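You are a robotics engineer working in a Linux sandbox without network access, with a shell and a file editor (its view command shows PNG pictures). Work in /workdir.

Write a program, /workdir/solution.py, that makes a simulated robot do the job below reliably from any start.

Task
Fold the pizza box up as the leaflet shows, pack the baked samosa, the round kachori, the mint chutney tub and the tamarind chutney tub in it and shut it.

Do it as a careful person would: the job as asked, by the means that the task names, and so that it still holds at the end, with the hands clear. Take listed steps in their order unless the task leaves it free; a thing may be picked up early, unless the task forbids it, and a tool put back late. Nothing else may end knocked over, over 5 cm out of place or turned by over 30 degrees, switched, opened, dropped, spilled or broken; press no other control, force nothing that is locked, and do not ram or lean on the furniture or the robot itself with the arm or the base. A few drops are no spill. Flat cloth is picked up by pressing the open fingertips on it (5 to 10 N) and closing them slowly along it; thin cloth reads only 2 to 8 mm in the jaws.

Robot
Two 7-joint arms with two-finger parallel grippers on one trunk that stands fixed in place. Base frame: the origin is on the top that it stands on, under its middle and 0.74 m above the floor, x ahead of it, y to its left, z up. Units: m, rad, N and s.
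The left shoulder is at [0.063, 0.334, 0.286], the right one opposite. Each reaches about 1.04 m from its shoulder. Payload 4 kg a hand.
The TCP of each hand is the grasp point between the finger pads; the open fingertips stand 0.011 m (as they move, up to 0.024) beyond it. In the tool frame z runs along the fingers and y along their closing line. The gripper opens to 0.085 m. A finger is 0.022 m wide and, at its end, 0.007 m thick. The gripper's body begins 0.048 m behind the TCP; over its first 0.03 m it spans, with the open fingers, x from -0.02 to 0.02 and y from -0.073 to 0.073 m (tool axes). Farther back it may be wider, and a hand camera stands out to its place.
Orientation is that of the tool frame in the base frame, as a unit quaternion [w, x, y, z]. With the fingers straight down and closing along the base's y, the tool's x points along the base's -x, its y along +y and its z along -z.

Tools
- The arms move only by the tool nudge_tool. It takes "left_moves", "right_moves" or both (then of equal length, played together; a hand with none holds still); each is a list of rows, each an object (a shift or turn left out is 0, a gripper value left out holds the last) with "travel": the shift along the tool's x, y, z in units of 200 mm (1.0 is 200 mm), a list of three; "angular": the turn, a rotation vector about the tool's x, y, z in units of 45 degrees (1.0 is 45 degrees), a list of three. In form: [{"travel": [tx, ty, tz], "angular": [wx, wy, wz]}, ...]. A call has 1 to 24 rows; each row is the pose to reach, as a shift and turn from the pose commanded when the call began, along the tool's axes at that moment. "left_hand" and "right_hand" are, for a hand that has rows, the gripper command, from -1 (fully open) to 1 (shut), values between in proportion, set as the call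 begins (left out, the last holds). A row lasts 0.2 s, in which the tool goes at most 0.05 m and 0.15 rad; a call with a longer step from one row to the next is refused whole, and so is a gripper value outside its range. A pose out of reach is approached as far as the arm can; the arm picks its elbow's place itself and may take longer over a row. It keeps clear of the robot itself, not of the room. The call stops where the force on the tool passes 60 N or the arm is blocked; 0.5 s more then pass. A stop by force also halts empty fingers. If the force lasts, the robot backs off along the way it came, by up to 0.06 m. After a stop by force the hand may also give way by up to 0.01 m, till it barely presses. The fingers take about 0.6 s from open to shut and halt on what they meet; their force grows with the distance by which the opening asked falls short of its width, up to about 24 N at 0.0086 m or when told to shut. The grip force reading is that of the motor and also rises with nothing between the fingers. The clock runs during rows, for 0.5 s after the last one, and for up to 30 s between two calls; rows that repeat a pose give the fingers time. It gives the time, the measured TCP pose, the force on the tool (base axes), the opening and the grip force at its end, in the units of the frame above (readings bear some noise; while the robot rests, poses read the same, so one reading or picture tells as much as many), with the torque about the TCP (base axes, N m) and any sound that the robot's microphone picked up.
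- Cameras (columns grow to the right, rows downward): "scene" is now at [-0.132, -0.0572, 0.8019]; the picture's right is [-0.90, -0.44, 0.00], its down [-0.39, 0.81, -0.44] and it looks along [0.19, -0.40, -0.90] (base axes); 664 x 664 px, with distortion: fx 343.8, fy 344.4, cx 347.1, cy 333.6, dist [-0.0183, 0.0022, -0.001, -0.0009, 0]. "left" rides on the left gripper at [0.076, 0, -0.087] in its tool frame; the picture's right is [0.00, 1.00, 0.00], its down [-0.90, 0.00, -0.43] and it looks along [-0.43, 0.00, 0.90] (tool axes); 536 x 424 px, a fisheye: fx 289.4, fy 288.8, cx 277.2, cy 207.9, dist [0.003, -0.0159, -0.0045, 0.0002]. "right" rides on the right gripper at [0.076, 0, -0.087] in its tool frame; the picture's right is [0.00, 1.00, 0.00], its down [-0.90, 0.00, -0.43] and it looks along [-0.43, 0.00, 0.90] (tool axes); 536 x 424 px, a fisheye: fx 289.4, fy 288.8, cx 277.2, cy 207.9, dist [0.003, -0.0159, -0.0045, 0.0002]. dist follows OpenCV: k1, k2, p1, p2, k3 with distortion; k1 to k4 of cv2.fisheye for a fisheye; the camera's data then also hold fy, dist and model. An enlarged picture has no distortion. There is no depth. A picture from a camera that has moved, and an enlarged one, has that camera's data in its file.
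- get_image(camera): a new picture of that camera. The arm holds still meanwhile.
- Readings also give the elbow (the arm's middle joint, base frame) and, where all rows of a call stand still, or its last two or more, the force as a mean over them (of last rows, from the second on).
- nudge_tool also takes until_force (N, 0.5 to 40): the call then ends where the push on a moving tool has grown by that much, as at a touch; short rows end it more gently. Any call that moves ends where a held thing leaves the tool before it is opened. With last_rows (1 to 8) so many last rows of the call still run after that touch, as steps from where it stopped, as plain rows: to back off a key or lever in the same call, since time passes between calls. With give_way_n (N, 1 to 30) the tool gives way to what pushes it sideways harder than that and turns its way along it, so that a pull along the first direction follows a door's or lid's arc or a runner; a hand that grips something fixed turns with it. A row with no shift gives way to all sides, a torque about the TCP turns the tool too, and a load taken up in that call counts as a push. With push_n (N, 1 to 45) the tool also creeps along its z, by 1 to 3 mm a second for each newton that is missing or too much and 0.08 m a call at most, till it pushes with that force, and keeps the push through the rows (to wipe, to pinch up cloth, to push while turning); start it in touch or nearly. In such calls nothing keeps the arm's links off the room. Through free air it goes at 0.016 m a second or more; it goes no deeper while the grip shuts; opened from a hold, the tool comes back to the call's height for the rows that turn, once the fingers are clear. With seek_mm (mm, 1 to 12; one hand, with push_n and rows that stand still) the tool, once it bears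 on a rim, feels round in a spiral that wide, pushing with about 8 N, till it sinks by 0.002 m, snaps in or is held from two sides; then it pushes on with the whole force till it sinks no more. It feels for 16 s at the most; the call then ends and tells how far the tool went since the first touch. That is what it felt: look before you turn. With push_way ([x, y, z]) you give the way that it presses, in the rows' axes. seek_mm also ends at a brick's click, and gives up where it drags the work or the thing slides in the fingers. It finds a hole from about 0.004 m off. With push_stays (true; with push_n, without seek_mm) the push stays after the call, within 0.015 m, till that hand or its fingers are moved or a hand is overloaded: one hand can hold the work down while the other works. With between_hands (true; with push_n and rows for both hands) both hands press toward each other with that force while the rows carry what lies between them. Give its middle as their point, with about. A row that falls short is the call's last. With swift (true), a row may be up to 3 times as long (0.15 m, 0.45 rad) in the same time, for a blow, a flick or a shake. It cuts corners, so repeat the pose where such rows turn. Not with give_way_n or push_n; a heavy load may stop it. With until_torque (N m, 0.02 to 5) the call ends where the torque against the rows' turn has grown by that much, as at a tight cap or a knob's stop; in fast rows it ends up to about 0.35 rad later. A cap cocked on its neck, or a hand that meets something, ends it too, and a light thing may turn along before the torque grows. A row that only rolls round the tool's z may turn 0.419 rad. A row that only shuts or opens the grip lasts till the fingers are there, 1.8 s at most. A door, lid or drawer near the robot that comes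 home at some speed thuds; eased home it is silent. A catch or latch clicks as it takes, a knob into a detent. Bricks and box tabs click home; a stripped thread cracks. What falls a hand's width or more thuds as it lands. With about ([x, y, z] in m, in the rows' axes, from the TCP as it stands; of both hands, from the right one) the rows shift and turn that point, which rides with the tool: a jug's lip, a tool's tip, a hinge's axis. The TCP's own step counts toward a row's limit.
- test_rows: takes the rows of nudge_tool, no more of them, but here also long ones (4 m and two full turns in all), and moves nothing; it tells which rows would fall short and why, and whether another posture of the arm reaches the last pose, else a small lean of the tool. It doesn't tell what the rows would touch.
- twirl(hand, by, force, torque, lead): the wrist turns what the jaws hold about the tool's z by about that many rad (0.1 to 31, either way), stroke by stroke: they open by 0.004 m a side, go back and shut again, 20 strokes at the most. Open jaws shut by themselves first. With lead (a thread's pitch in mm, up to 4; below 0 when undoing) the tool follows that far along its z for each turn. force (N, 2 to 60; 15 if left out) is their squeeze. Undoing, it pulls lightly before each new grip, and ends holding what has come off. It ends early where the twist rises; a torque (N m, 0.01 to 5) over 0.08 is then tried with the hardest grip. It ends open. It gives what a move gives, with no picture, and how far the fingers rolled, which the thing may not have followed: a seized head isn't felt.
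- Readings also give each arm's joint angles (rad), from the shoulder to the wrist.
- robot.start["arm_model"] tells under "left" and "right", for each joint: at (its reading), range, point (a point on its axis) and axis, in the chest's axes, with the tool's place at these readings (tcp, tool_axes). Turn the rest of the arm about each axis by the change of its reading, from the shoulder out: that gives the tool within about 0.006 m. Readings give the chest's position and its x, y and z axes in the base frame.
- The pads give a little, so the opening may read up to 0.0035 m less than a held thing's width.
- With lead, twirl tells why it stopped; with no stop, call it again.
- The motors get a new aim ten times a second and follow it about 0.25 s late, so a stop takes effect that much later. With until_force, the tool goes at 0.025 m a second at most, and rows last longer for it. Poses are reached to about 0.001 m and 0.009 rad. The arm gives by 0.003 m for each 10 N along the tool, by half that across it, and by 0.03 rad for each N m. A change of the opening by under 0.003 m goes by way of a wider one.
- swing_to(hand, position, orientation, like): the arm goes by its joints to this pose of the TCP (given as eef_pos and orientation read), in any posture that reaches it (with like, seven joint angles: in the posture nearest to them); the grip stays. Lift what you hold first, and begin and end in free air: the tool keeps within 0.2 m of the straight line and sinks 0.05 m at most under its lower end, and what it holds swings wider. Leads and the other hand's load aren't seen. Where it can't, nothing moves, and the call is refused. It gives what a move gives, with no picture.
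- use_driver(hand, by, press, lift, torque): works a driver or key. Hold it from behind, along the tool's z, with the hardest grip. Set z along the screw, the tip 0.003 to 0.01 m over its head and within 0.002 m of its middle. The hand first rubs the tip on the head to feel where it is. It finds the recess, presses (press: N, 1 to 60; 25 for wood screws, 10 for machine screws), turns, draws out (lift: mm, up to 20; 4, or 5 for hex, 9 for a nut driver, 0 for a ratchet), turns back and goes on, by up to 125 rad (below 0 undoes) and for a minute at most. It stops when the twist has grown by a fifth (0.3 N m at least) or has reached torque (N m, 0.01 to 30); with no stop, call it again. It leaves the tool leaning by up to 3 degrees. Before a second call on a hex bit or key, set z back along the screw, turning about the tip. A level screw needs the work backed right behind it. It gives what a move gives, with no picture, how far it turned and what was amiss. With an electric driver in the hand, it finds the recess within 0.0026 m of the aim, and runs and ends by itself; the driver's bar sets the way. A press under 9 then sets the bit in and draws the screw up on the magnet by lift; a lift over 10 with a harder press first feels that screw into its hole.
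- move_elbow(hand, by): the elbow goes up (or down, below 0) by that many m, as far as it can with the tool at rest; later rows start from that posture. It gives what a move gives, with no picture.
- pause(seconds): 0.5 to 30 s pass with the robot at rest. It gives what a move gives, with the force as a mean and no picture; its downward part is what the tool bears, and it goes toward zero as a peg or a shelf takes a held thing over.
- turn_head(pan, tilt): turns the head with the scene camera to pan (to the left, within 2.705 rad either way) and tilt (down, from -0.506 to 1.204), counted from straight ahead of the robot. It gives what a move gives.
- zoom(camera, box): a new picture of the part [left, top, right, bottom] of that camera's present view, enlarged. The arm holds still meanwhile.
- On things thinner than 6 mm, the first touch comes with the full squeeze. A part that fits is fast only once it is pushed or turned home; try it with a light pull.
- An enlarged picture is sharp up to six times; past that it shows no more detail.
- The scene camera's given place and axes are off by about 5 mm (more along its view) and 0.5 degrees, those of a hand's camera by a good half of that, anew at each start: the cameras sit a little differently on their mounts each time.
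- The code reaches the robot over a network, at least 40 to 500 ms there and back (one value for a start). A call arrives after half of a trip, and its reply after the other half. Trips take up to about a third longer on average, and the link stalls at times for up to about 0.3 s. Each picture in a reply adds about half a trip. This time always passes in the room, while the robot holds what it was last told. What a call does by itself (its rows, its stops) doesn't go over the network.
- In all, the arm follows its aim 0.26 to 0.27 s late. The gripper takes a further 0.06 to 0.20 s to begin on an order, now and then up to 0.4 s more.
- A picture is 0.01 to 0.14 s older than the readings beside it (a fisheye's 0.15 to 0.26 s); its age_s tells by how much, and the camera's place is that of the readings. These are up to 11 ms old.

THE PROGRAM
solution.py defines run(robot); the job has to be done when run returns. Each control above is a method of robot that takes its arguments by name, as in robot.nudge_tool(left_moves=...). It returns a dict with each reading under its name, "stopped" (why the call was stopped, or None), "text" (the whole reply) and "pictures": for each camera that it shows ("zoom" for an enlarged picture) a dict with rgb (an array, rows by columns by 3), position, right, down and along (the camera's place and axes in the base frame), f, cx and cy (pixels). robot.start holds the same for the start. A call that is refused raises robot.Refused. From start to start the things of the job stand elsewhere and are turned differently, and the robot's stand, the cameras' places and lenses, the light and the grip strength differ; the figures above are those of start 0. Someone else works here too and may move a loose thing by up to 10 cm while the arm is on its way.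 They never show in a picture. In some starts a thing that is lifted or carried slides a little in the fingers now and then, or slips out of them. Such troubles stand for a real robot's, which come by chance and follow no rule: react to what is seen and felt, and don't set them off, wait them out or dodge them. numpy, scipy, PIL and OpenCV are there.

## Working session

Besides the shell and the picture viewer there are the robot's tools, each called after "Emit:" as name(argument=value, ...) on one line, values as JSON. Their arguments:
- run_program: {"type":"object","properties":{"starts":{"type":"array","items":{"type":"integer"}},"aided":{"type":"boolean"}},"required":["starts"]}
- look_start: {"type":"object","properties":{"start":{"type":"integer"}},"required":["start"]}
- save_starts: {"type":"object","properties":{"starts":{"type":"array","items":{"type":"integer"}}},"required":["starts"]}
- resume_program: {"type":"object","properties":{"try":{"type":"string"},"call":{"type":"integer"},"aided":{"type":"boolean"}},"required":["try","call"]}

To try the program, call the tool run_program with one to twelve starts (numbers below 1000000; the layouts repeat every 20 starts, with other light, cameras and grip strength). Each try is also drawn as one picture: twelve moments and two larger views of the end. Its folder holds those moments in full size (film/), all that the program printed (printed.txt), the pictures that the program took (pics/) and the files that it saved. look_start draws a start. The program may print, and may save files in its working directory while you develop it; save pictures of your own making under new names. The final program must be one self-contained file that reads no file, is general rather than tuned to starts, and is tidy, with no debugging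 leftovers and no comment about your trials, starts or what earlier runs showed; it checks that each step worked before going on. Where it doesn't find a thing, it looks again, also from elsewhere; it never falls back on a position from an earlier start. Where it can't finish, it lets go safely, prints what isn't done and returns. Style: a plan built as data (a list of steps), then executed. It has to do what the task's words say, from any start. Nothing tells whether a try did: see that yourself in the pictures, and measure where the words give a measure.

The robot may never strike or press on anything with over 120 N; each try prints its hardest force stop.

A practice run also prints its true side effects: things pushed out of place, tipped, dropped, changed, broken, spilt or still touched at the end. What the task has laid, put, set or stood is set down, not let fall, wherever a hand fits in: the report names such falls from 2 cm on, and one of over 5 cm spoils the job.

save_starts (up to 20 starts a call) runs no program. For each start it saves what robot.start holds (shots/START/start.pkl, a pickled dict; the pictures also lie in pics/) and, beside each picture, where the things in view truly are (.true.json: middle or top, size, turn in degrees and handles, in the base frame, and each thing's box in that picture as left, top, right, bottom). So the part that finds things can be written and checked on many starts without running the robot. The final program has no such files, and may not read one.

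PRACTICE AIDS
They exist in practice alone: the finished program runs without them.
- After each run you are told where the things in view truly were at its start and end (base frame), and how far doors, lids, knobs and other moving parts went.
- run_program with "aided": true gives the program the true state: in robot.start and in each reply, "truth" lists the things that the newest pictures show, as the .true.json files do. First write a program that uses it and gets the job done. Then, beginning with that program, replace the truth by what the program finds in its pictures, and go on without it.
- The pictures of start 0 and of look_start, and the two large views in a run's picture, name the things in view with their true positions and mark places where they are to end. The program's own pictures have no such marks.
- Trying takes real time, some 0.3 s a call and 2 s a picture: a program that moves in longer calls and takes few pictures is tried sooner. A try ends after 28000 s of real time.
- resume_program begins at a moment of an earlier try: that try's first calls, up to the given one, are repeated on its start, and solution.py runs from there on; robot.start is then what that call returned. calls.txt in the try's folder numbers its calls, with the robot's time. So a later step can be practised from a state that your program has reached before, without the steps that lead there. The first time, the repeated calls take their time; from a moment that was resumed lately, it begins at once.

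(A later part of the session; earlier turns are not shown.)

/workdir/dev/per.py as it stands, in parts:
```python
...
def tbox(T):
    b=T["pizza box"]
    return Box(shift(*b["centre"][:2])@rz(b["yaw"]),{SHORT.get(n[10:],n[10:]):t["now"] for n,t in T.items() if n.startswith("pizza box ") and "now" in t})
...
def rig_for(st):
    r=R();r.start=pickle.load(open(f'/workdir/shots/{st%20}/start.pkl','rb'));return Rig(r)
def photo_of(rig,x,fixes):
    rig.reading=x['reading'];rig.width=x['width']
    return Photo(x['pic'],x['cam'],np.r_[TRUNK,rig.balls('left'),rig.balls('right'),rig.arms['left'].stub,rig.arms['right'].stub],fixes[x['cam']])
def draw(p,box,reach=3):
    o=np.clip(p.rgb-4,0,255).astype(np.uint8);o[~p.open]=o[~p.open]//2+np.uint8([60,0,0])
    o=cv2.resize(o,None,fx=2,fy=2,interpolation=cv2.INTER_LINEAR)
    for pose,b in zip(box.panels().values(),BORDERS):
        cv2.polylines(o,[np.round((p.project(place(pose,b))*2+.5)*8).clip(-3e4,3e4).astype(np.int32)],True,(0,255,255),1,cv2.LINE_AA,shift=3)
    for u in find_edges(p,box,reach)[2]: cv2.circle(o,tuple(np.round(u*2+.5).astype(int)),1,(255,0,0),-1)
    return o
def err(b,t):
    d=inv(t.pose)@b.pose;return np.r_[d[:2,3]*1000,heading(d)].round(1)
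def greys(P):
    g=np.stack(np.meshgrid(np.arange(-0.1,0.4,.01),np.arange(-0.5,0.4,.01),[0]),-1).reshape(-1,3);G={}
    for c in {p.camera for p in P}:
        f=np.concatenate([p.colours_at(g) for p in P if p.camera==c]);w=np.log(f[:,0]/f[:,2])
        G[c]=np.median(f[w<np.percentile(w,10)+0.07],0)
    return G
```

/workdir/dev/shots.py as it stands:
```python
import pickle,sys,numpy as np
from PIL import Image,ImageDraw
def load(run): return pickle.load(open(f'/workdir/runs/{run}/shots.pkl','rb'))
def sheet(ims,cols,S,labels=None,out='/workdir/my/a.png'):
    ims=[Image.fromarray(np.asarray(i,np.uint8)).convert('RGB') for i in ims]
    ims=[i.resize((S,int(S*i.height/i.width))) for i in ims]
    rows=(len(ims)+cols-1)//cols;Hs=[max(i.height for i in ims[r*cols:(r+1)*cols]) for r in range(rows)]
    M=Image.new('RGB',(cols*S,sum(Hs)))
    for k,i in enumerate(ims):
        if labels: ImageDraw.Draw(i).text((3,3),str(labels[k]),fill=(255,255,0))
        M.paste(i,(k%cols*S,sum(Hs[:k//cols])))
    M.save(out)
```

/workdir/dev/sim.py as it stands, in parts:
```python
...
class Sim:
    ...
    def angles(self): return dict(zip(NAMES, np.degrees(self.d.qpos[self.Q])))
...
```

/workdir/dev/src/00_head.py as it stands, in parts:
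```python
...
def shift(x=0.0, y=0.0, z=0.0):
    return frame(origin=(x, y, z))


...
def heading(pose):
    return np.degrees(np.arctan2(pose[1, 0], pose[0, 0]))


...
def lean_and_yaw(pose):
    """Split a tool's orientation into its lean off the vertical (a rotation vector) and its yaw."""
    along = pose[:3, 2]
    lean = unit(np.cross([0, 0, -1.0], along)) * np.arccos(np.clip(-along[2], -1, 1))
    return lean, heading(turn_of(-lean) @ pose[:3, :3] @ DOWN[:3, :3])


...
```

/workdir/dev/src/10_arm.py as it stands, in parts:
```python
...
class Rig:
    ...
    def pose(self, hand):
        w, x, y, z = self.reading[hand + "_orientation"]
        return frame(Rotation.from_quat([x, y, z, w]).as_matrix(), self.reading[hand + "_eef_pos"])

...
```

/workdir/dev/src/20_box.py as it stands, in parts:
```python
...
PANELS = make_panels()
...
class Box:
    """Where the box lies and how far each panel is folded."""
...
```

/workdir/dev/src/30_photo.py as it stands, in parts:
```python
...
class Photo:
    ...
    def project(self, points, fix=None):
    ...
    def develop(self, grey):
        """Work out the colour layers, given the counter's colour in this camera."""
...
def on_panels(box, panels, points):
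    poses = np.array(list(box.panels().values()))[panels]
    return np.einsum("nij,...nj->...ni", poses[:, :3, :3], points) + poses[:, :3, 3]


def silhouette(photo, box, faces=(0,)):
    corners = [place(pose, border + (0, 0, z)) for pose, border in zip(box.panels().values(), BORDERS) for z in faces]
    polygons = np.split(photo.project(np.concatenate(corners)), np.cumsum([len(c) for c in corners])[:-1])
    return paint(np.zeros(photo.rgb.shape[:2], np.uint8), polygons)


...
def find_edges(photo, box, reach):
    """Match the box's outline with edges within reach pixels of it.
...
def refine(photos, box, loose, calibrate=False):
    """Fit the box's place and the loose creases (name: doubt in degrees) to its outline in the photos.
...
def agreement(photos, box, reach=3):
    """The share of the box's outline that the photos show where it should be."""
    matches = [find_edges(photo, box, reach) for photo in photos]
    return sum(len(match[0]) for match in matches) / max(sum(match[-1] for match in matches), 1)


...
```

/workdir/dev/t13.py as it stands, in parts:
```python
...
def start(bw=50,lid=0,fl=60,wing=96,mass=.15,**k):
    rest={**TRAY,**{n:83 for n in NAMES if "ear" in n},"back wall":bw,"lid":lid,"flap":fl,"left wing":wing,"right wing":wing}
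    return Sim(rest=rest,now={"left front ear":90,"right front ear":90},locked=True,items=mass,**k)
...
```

View /workdir/my/a.png

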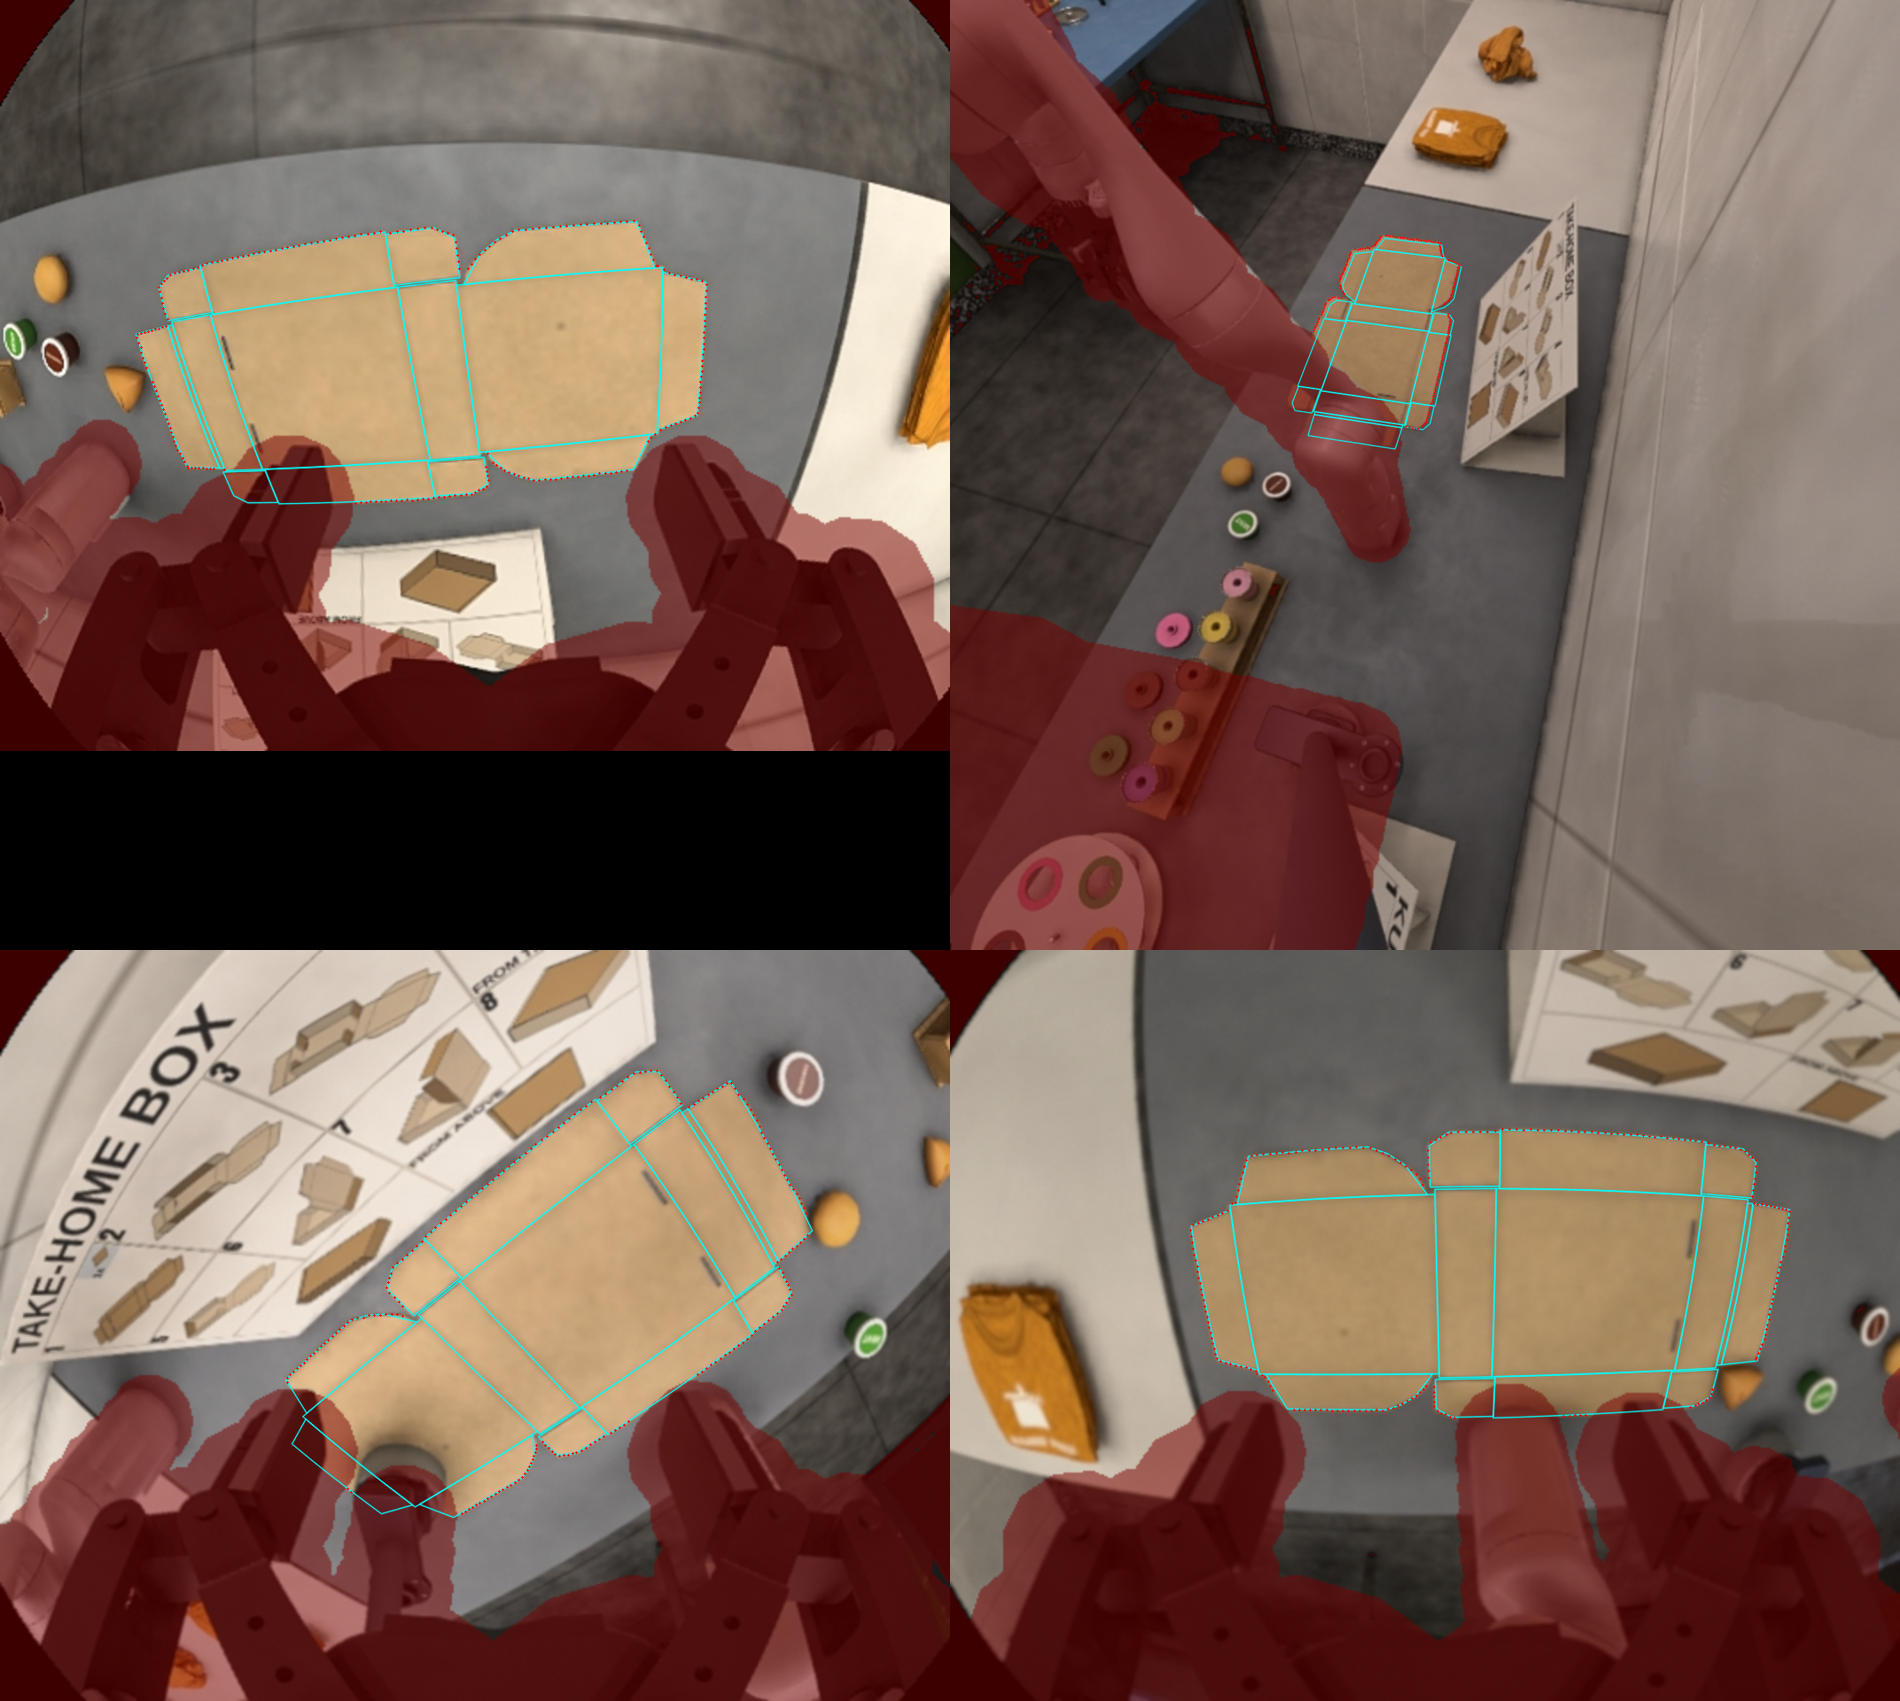

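```bash
cd /workdir; cat > /tmp/t2.py <<'E'
exec(open('/workdir/dev/per.py').read())
for run,st in (('035_start3',3),('035_start23',23),('035_start43',43),('036_start3',3)):
    S=load(run);rig=rig_for(st)
    for x in S:
        if x['tag']=='head': continue
        rig.reading=x['reading'];p=rig.pose(x['cam']);T=tbox(x['truth'])
        print(run,x['tag'],x['cam'],p[:3,3].round(2),round(lean_and_yaw(p)[1]),'box',T.pose[:2,3],round(heading(T.pose)),' '.join(f"{''.join(w[0] for w in n.split())}={a:.0f}" for n,a in T.angles.items() if abs(a)>2))
E
python3 /tmp/t2.py | cut -c1-190; python3 - <<'E'
import pickle,numpy as np
for st in (0,3,6,11):
    s=pickle.load(open(f'/workdir/shots/{st}/start.pkl','rb'));print(st,s['pictures']['scene']['position'],s['head pan, tilt'],s['chest position'])
E
```

```text
035_start3 survey right [ 0.33 -0.85  0.34] 180 box [ 0.246 -0.214] -4 
035_start3 survey right [ 0.33 -0.6   0.34] -180 box [ 0.246 -0.214] -4 
035_start3 survey right [ 0.33 -0.35  0.34] -180 box [ 0.246 -0.214] -4 
035_start3 survey left [ 0.33 -0.1   0.34] 180 box [ 0.246 -0.214] -4 
035_start3 survey left [0.33 0.15 0.34] 180 box [ 0.246 -0.214] -4 
035_start3 survey left [0.33 0.4  0.34] 180 box [ 0.246 -0.214] -4 
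035_start3 flat left [ 0.25 -0.15  0.27] -4 box [ 0.246 -0.214] -4 
0 [-0.132  -0.0572  0.8019] [-1.115, 1.115] [-0.0, 0.0001, 0.2858]
3 [-0.1038 -0.0046  0.7924] [-0.084, 1.223] [-0.0001, 0.0001, 0.2858]
6 [-0.1233 -0.0505  0.8008] [-0.942, 1.131] [-0.0, -0.0, 0.2858]
11 [-0.0963  0.0023  0.8019] [0.037, 1.114] [-0.0002, 0.0, 0.2859]Traceback (most recent call last):
  File "/tmp/t2.py", line 6, in <module>
    rig.reading=x['reading'];p=rig.pose(x['cam']);T=tbox(x['truth'])
                               ~~~~~~~~^^^^^^^^^^
  File "<string>", line 236, in pose
KeyError: 'scene_orientation'
```

```bash
cd /workdir; sed -i "s/if x\['tag'\]=='head': continue/if x['cam']=='scene' or x['tag']=='survey': continue/" /tmp/t2.py; python3 /tmp/t2.py | cut -c1-190
```

```text
035_start3 flat left [ 0.25 -0.15  0.27] -4 box [ 0.246 -0.214] -4 
035_start3 drag  left [ 0.3  -0.17  0.27] 0 box [ 0.302 -0.228] 0 
035_start3 fold_side right side right [ 0.3  -0.17  0.27] -180 box [ 0.301 -0.228] 0 rs=96 rfe=-45 rbe=-45
035_start3 fold_side left side right [ 0.3  -0.17  0.27] 180 box [ 0.305 -0.229] 0 rs=96 rfe=-45 rbe=-45 ls=95 lfe=-42 lbe=-41
035_start3 carry_box  left [ 0.35 -0.18  0.27] 0 box [ 0.347 -0.237] 0 rs=91 rfe=-45 rbe=-45 ls=94 lfe=-42 lbe=-40
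035_start23 flat left [ 0.25 -0.15  0.27] -4 box [ 0.246 -0.214] -4 
035_start23 drag  left [ 0.3  -0.17  0.27] 0 box [ 0.3   -0.229] 0 
035_start23 fold_side right side right [ 0.3  -0.17  0.27] 180 box [ 0.3  -0.23] 0 rs=94 rfe=-42 rbe=-42
035_start23 fold_side left side right [ 0.3  -0.17  0.33] -180 box [ 0.305 -0.231] 0 rs=94 rfe=-42 rbe=-42 ls=94 lfe=-42 lbe=-40
035_start43 flat left [ 0.25 -0.15  0.27] -4 box [ 0.246 -0.214] -4 
035_start43 drag  left [ 0.31 -0.17  0.27] 1 box [ 0.308 -0.231] 1 
035_start43 fold_side right side right [ 0.31 -0.17  0.27] -179 box [ 0.308 -0.232] 1 rs=96 rfe=-45 rbe=-45
036_start3 flat left [ 0.25 -0.15  0.27] 176 box [ 0.246 -0.214] -4 
036_start3 drag  left [ 0.34 -0.18  0.27] 4 box [ 0.346 -0.238] 4 
036_start3 fold_side right side left [ 0.34 -0.18  0.27] 4 box [ 0.345 -0.238] 4 rs=94 rfe=-42 rbe=-42
036_start3 fold_side left side left [ 0.35 -0.18  0.27] 4 box [ 0.348 -0.24 ] 4 rs=94 rfe=-42 rbe=-42 ls=95 lfe=-43 lbe=-40
036_start3 carry_box  left [ 0.34 -0.18  0.27] 0 box [ 0.346 -0.238] 0 rs=90 rfe=-42 rbe=-42 ls=94 lfe=-43 lbe=-39
036_start3 fold_ear right back ear left [ 0.35 -0.18  0.27] 0 box [ 0.345 -0.239] 0 rs=87 rfe=-42 rbe=81 ls=94 lfe=-43 lbe=-39
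036_start3 fold_ear left back ear left [ 0.35 -0.18  0.27] 0 box [ 0.345 -0.239] 0 rs=87 rfe=-42 rbe=81 ls=84 lfe=-43 lbe=85
036_start3 fold_ear left front ear left [ 0.35 -0.18  0.27] 0 box [ 0.345 -0.239] 0 rs=87 rfe=-42 rbe=81 ls=85 lfe=81 lbe=85
036_start3 fold_ear right front ear left [ 0.34 -0.18  0.27] 0 box [ 0.345 -0.239] 0 rs=84 rfe=81 rbe=81 ls=85 lfe=81 lbe=85
036_start3 roll_front  left [ 0.34 -0.19  0.27] 3 box [ 0.349 -0.247] 3 fw=47 wt=53 iw=35 rs=90 rfe=87 rbe=76 ls=90 lfe=87 lbe=85
036_start3 carry_box  right [ 0.34 -0.26  0.27] 180 box [ 0.34  -0.323] 0 fw=47 wt=53 iw=35 rs=90 rfe=87 rbe=76 ls=90 lfe=87 lbe=85
036_start3 raise_lid  right [ 0.34 -0.26  0.33] 180 box [ 0.34  -0.323] 0 fw=47 wt=53 iw=35 bw=27 l=14 rs=84 rfe=81 rbe=81 ls=89 lfe=86 lbe=85
036_start3 fold_on_lid right wing right [ 0.34 -0.26  0.27] 180 box [ 0.34  -0.323] 0 fw=47 wt=53 iw=35 bw=19 l=9 rs=84 rfe=81 rbe=80 rw=101 ls=89 lfe=86 lbe=85
036_start3 fold_on_lid left wing right [ 0.34 -0.26  0.27] -179 box [ 0.344 -0.324] 1 fw=47 wt=53 iw=35 bw=18 l=8 rs=84 rfe=81 rbe=80 rw=100 ls=89 lfe=86 lbe=85 lw=101
036_start3 fold_on_lid flap right [ 0.34 -0.26  0.27] -180 box [ 0.343 -0.324] 0 fw=47 wt=53 iw=35 bw=18 l=7 f=54 rs=84 rfe=81 rbe=80 rw=100 ls=89 lfe=86 lbe=85 lw=101
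036_start3 move_item baked samosa right [ 0.34 -0.26  0.27] 179 box [ 0.343 -0.324] 0 fw=47 wt=53 iw=34 bw=18 l=7 f=54 rs=84 rfe=81 rbe=80 rw=100 ls=89 lfe=86 lbe=85 lw=101
036_start3 move_item round kachori right [ 0.34 -0.26  0.27] 180 box [ 0.343 -0.324] 0 fw=47 wt=53 iw=34 bw=18 l=7 f=54 rs=84 rfe=81 rbe=80 rw=100 ls=89 lfe=86 lbe=85 lw=101
036_start3 move_item mint chutney tub right [ 0.34 -0.26  0.27] -180 box [ 0.343 -0.324] 0 fw=47 wt=53 iw=34 bw=18 l=7 f=54 rs=84 rfe=81 rbe=80 rw=100 ls=89 lfe=86 lbe=85 lw=101
036_start3 move_item tamarind chutney tub right [ 0.34 -0.26  0.27] -180 box [ 0.343 -0.324] 0 fw=47 wt=53 iw=34 bw=18 l=7 f=54 rs=84 rfe=81 rbe=80 rw=100 ls=89 lfe=86 lbe=85 lw=101
036_start3 shut  left [ 0.34 -0.23  0.27] -1 box [ 0.344 -0.288] -1 fw=30 wt=53 iw=35 bw=17 l=7 f=54 rs=88 rfe=81 rbe=80 rw=100 ls=88 lfe=81 lbe=85 lw=101
```

```bash
cd /workdir; sed -i 's/^TRUNK = .*/TRUNK = np.array([(-0.03 - 0.07 * z, 0, z, 0.055) for z in np.arange(0.03, 0.62, 0.05)])/' dev/src/10_arm.py; cat > /tmp/t3.py <<'E'
exec(open('/workdir/dev/per.py').read())
def rms(H,b):
    r=np.concatenate([((p.project(on_panels(b,m[0],m[1]))-m[2])*m[3]).sum(1) for p in H for m in [find_edges(p,b,3)]]);return 'med %.2f mad %.2f'%(np.median(r),np.median(np.abs(r)))
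for st in (3,23,43):
    S=[x for x in load(f'035_start{st}')];rig=rig_for(st);fixes={c:np.zeros(6) for c in('scene','left','right')}
    P=[photo_of(rig,x,fixes) for x in S];G=greys(P);[p.develop(G[p.camera]) for p in P]
    T=tbox([x for x in S if x['tag']=='survey'][-1]['truth']);H=[p for p,x in zip(P,S) if p.camera!='scene' and x['tag'] in('survey','flat') and (silhouette(p,T)*p.open).sum()>8000]
    b=refine(H,T,{});print(st,len(H),err(b,T),rms(H,b))
    b=refine(H,b,{},True);print('  cal',err(b,T),rms(H,b),fixes['left']*1000,fixes['right']*1000)
    print('   each',*[err(refine([p],b,{}),T) for p in H])
    for p,x in zip(P,S):
        if x['cam']!='scene' and x['tag'] not in('survey','flat'):
            T=tbox(x['truth']);loose={n:15 for n,a in T.angles.items() if abs(a)>3}
            b=refine([p],Box(T.pose@shift(.003,-.003),{n:a+5*(n in loose) for n,a in T.angles.items()}),loose)
            print('   ',x['tag'],x['cam'],err(b,T),rms([p],b),'agree %.2f'%agreement([p],b),[round(b.angles[n]-T.angles[n]) for n in loose])
E
python3 /tmp/t3.py
```

```text
3 6 [-1.7  2.6  0.1] med -0.00 mad 0.93
  cal [-0.8  1.2  0.1] med -0.02 mad 0.15 [ 3.4839 -1.1971 -2.2778 -1.9213 -4.1612 -4.716 ] [3.5089 1.9898 2.4838 1.2153 4.0209 6.9759]
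   each [-0.8  1.3  0.1] [-0.9  1.1  0.1] [-0.9  0.   0.1] [-0.6  2.6  0.1] [-1.3  1.5  0. ] [-1.   1.2 -0. ]
    drag  left [-0.4  0.9  0.2] med -0.10 mad 0.32 agree 1.00 []
    fold_side right side right [-2.5  0.6  0.2] med 0.49 mad 0.53 agree 1.00 [-1, -1, 1]
    fold_side left side right [ 0.1 -0.3 -0.4] med 0.08 mad 0.43 agree 0.99 [-1, -1, 5, 0, -2, 1]
    carry_box  left [ 0.5 -0.  -0.1] med 0.00 mad 0.38 agree 1.00 [0, -1, 0, 0, -1, 1]
23 6 [ 1.7 -0.2 -0.5] med -0.06 mad 1.05
  cal [-0.2  1.  -0.1] med -0.01 mad 0.37 [ 0.7131  2.0278  5.1754 -3.1906 -2.777  -1.1836] [-0.8292  1.1721 -2.6293 -0.6871 -2.1298  7.3524]
   each [-0.2  1.5 -0.1] [-0.2  0.7 -0.1] [0.1 0.6 0.1] [ 0.   0.9 -0. ] [0.5 2.1 0.1] [-0.5  1.  -0.4]
    drag  left [-0.5  0.7 -0.1] med -0.02 mad 0.14 agree 1.00 []
    fold_side right side right [-1.7  0.5 -0.1] med 0.07 mad 0.45 agree 1.00 [0, 0, 2]
    fold_side left side right [-0.7  0.4 -0.5] med -0.02 mad 0.14 agree 0.91 [1, 0, 5, -1, -2, 0]
43 6 [-2.5 -1.   0.3] med -0.87 mad 1.41
  cal [0.2 0.  0.1] med -0.02 mad 0.14 [ 1.6957 -3.0156  4.3436  6.1609  2.5914  0.9166] [-4.9559  1.0185  1.7138  6.2387 -1.9524 -0.9767]
   each [-0.1 -0.5  0.1] [0.3 0.3 0. ] [ 0.3 -0.1  0.1] [ 0.1 -0.   0.1] [-0.1  0.4  0. ] [0.3 0.  0.2]
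    drag  left [-0.2  0.5 -0.4] med -0.07 mad 0.33 agree 1.00 []
    fold_side right side right [-2.4 -0.5 -0.4] med 0.44 mad 0.51 agree 1.00 [0, -1, 2]
```

```bash
cd /workdir; cat > /tmp/t4.py <<'E'
exec(open('/workdir/dev/per.py').read())
st=43
S=[x for x in load(f'035_start{st}')];rig=rig_for(st);fixes={c:np.zeros(6) for c in('scene','left','right')}
P=[photo_of(rig,x,fixes) for x in S];G=greys(P);[p.develop(G[p.camera]) for p in P]
T=tbox([x for x in S if x['tag']=='survey'][-1]['truth']);H=[p for p,x in zip(P,S) if p.camera!='scene' and x['tag'] in('survey','flat') and (silhouette(p,T)*p.open).sum()>8000]
b=refine(H,T,{},True)
ims=[]
for p,x in zip(P,S):
  if x['tag'] in('fold_side right side','drag '):
    T=tbox(x['truth']);loose={n:15 for n,a in T.angles.items() if abs(a)>3}
    print(x['truth']['pizza box'],x['pic']['age_s'],{n:a for n,a in T.angles.items() if a})
    b=refine([p],T,loose);print(err(b,T));b=refine([p],b,loose);print(err(b,T),b.angles)
    m=find_edges(p,b,3);r=((p.project(on_panels(b,m[0],m[1]))-m[2])*m[3]).sum(1)
    for i,n in enumerate(PANELS):
        k=m[0]==i
        if k.any(): print('  ',n,k.sum(),'mean %.2f sd %.2f'%(r[k].mean(),r[k].std()))
    ims.append(draw(p,b))
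sheet(ims,2,950)
E
python3 /tmp/t4.py
```

```text
{'name': 'pizza box', 'centre': [0.308, -0.231, 0.002], 'size': [0.183, 0.193, 0.003], 'yaw': 1.0, 'tilt': 0, 'foot_top_z': [0.0, 0.003]} 0.188 {'right side': 0.2, 'right back ear': 0.2, 'left side': 0.1, 'left back ear': 0.2}
[-0.2  0.5 -0.4]
[-0.2  0.5 -0.4] {'floor': 0.0, 'front wall': 0.0, 'wall top': 0.0, 'inner wall': -0.0, 'back wall': 0.0, 'lid': -0.0, 'flap': 0.0, 'right side': 0.2, 'right front ear': 0.0, 'right back ear': 0.2, 'right wing': 0.0, 'left side': 0.1, 'left front ear': -0.0, 'left back ear': 0.2, 'left wing': 0.0}
   front wall 1 mean 0.45 sd 0.00
   wall top 2 mean 0.18 sd 0.18
   inner wall 47 mean 0.01 sd 0.56
   back wall 1 mean -0.51 sd 0.00
   lid 4 mean -0.26 sd 0.35
   flap 40 mean 0.27 sd 0.15
   right side 18 mean -0.60 sd 0.14
   right front ear 17 mean -0.24 sd 0.27
   right back ear 13 mean -0.30 sd 0.31
   right wing 37 mean -0.39 sd 0.67
   left side 32 mean -0.15 sd 0.14
   left front ear 17 mean -0.09 sd 0.27
   left back ear 17 mean -0.19 sd 0.32
   left wing 37 mean -0.24 sd 0.64
{'name': 'pizza box', 'centre': [0.308, -0.231, 0.002], 'size': [0.183, 0.193, 0.003], 'yaw': 1.0, 'tilt': 0, 'foot_top_z': [0.0, 0.003]} 0.038 {'right side': 0.2, 'right back ear': 0.2, 'left side': 0.1, 'left back ear': 0.2}
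[ 0.8  3.7 -0.4]
[ 0.8  3.7 -0.4] {'floor': 0.0, 'front wall': 0.0, 'wall top': 0.0, 'inner wall': -0.0, 'back wall': 0.0, 'lid': -0.0, 'flap': 0.0, 'right side': 0.2, 'right front ear': 0.0, 'right back ear': 0.2, 'right wing': 0.0, 'left side': 0.1, 'left front ear': -0.0, 'left back ear': 0.2, 'left wing': 0.0}
   front wall 1 mean -0.51 sd 0.00
   inner wall 46 mean -0.40 sd 0.43
   lid 3 mean -0.47 sd 0.42
   flap 36 mean -0.22 sd 0.26
   right side 23 mean -0.37 sd 0.16
   right front ear 15 mean -0.43 sd 0.15
   right back ear 14 mean -0.34 sd 0.18
   right wing 34 mean -0.25 sd 0.31
   left side 29 mean -0.38 sd 0.15
   left front ear 17 mean -0.44 sd 0.25
{'name': 'pizza box', 'centre': [0.308, -0.232, 0.001], 'size': [0.183, 0.193, 0.003], 'yaw': 1.0, 'tilt': 0, 'foot_top_z': [0.0, 0.003]} 0.237 {'back wall': 0.2, 'right side': 96.1, 'right front ear': -44.8, 'right back ear': -44.8, 'left side': 0.1, 'left back ear': 0.2}
[-2.4 -0.5 -0.4]
[-2.4 -0.5 -0.4] {'floor': 0.0, 'front wall': 0.0, 'wall top': -0.0, 'inner wall': -0.0, 'back wall': 0.2, 'lid': -0.0, 'flap': 0.0, 'right side': np.float64(95.78655968090524), 'right front ear': np.float64(-46.304511067748045), 'right back ear': np.float64(-43.091658893829575), 'right wing': 0.0, 'left side': 0.1, 'left front ear': 0.0, 'left back ear': 0.2, 'left wing': 0.0}
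   floor 27 mean 0.21 sd 0.25
   front wall 3 mean -1.19 sd 0.18
   wall top 3 mean -0.32 sd 0.61
   inner wall 47 mean 0.28 sd 0.72
   back wall 7 mean -0.15 sd 0.34
   lid 5 mean 0.04 sd 0.45
   flap 40 mean 0.95 sd 0.22
   right side 32 mean 1.37 sd 0.31
   right front ear 25 mean -0.01 sd 0.33
   right back ear 27 mean 0.01 sd 0.72
   right wing 38 mean -0.11 sd 0.64
   left front ear 15 mean 0.48 sd 0.23
   left back ear 9 mean -0.45 sd 0.43
   left wing 37 mean 0.34 sd 0.63
{'name': 'pizza box', 'centre': [0.308, -0.232, 0.001], 'size': [0.183, 0.193, 0.003], 'yaw': 1.0, 'tilt': 0, 'foot_top_z': [0.0, 0.003]} 0.017 {'back wall': 0.2, 'right side': 96.1, 'right front ear': -44.8, 'right back ear': -44.8, 'left side': 0.1, 'left back ear': 0.2}
[-0.4  3.1 -0. ]
[-0.4  3.2  0. ] {'floor': 0.0, 'front wall': 0.0, 'wall top': -0.0, 'inner wall': -0.0, 'back wall': 0.2, 'lid': -0.0, 'flap': 0.0, 'right side': np.float64(94.06293022537857), 'right front ear': np.float64(-45.71984788837942), 'right back ear': np.float64(-44.8), 'right wing': 0.0, 'left side': 0.1, 'left front ear': 0.0, 'left back ear': 0.2, 'left wing': 0.0}
   front wall 7 mean -0.38 sd 0.14
   wall top 2 mean -0.61 sd 0.23
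   inner wall 46 mean -0.31 sd 0.38
   flap 23 mean -0.44 sd 0.31
   right side 9 mean 0.01 sd 0.10
   right front ear 32 mean -0.90 sd 0.72
   left side 30 mean -0.05 sd 0.09
   left front ear 17 mean -0.21 sd 0.24
```

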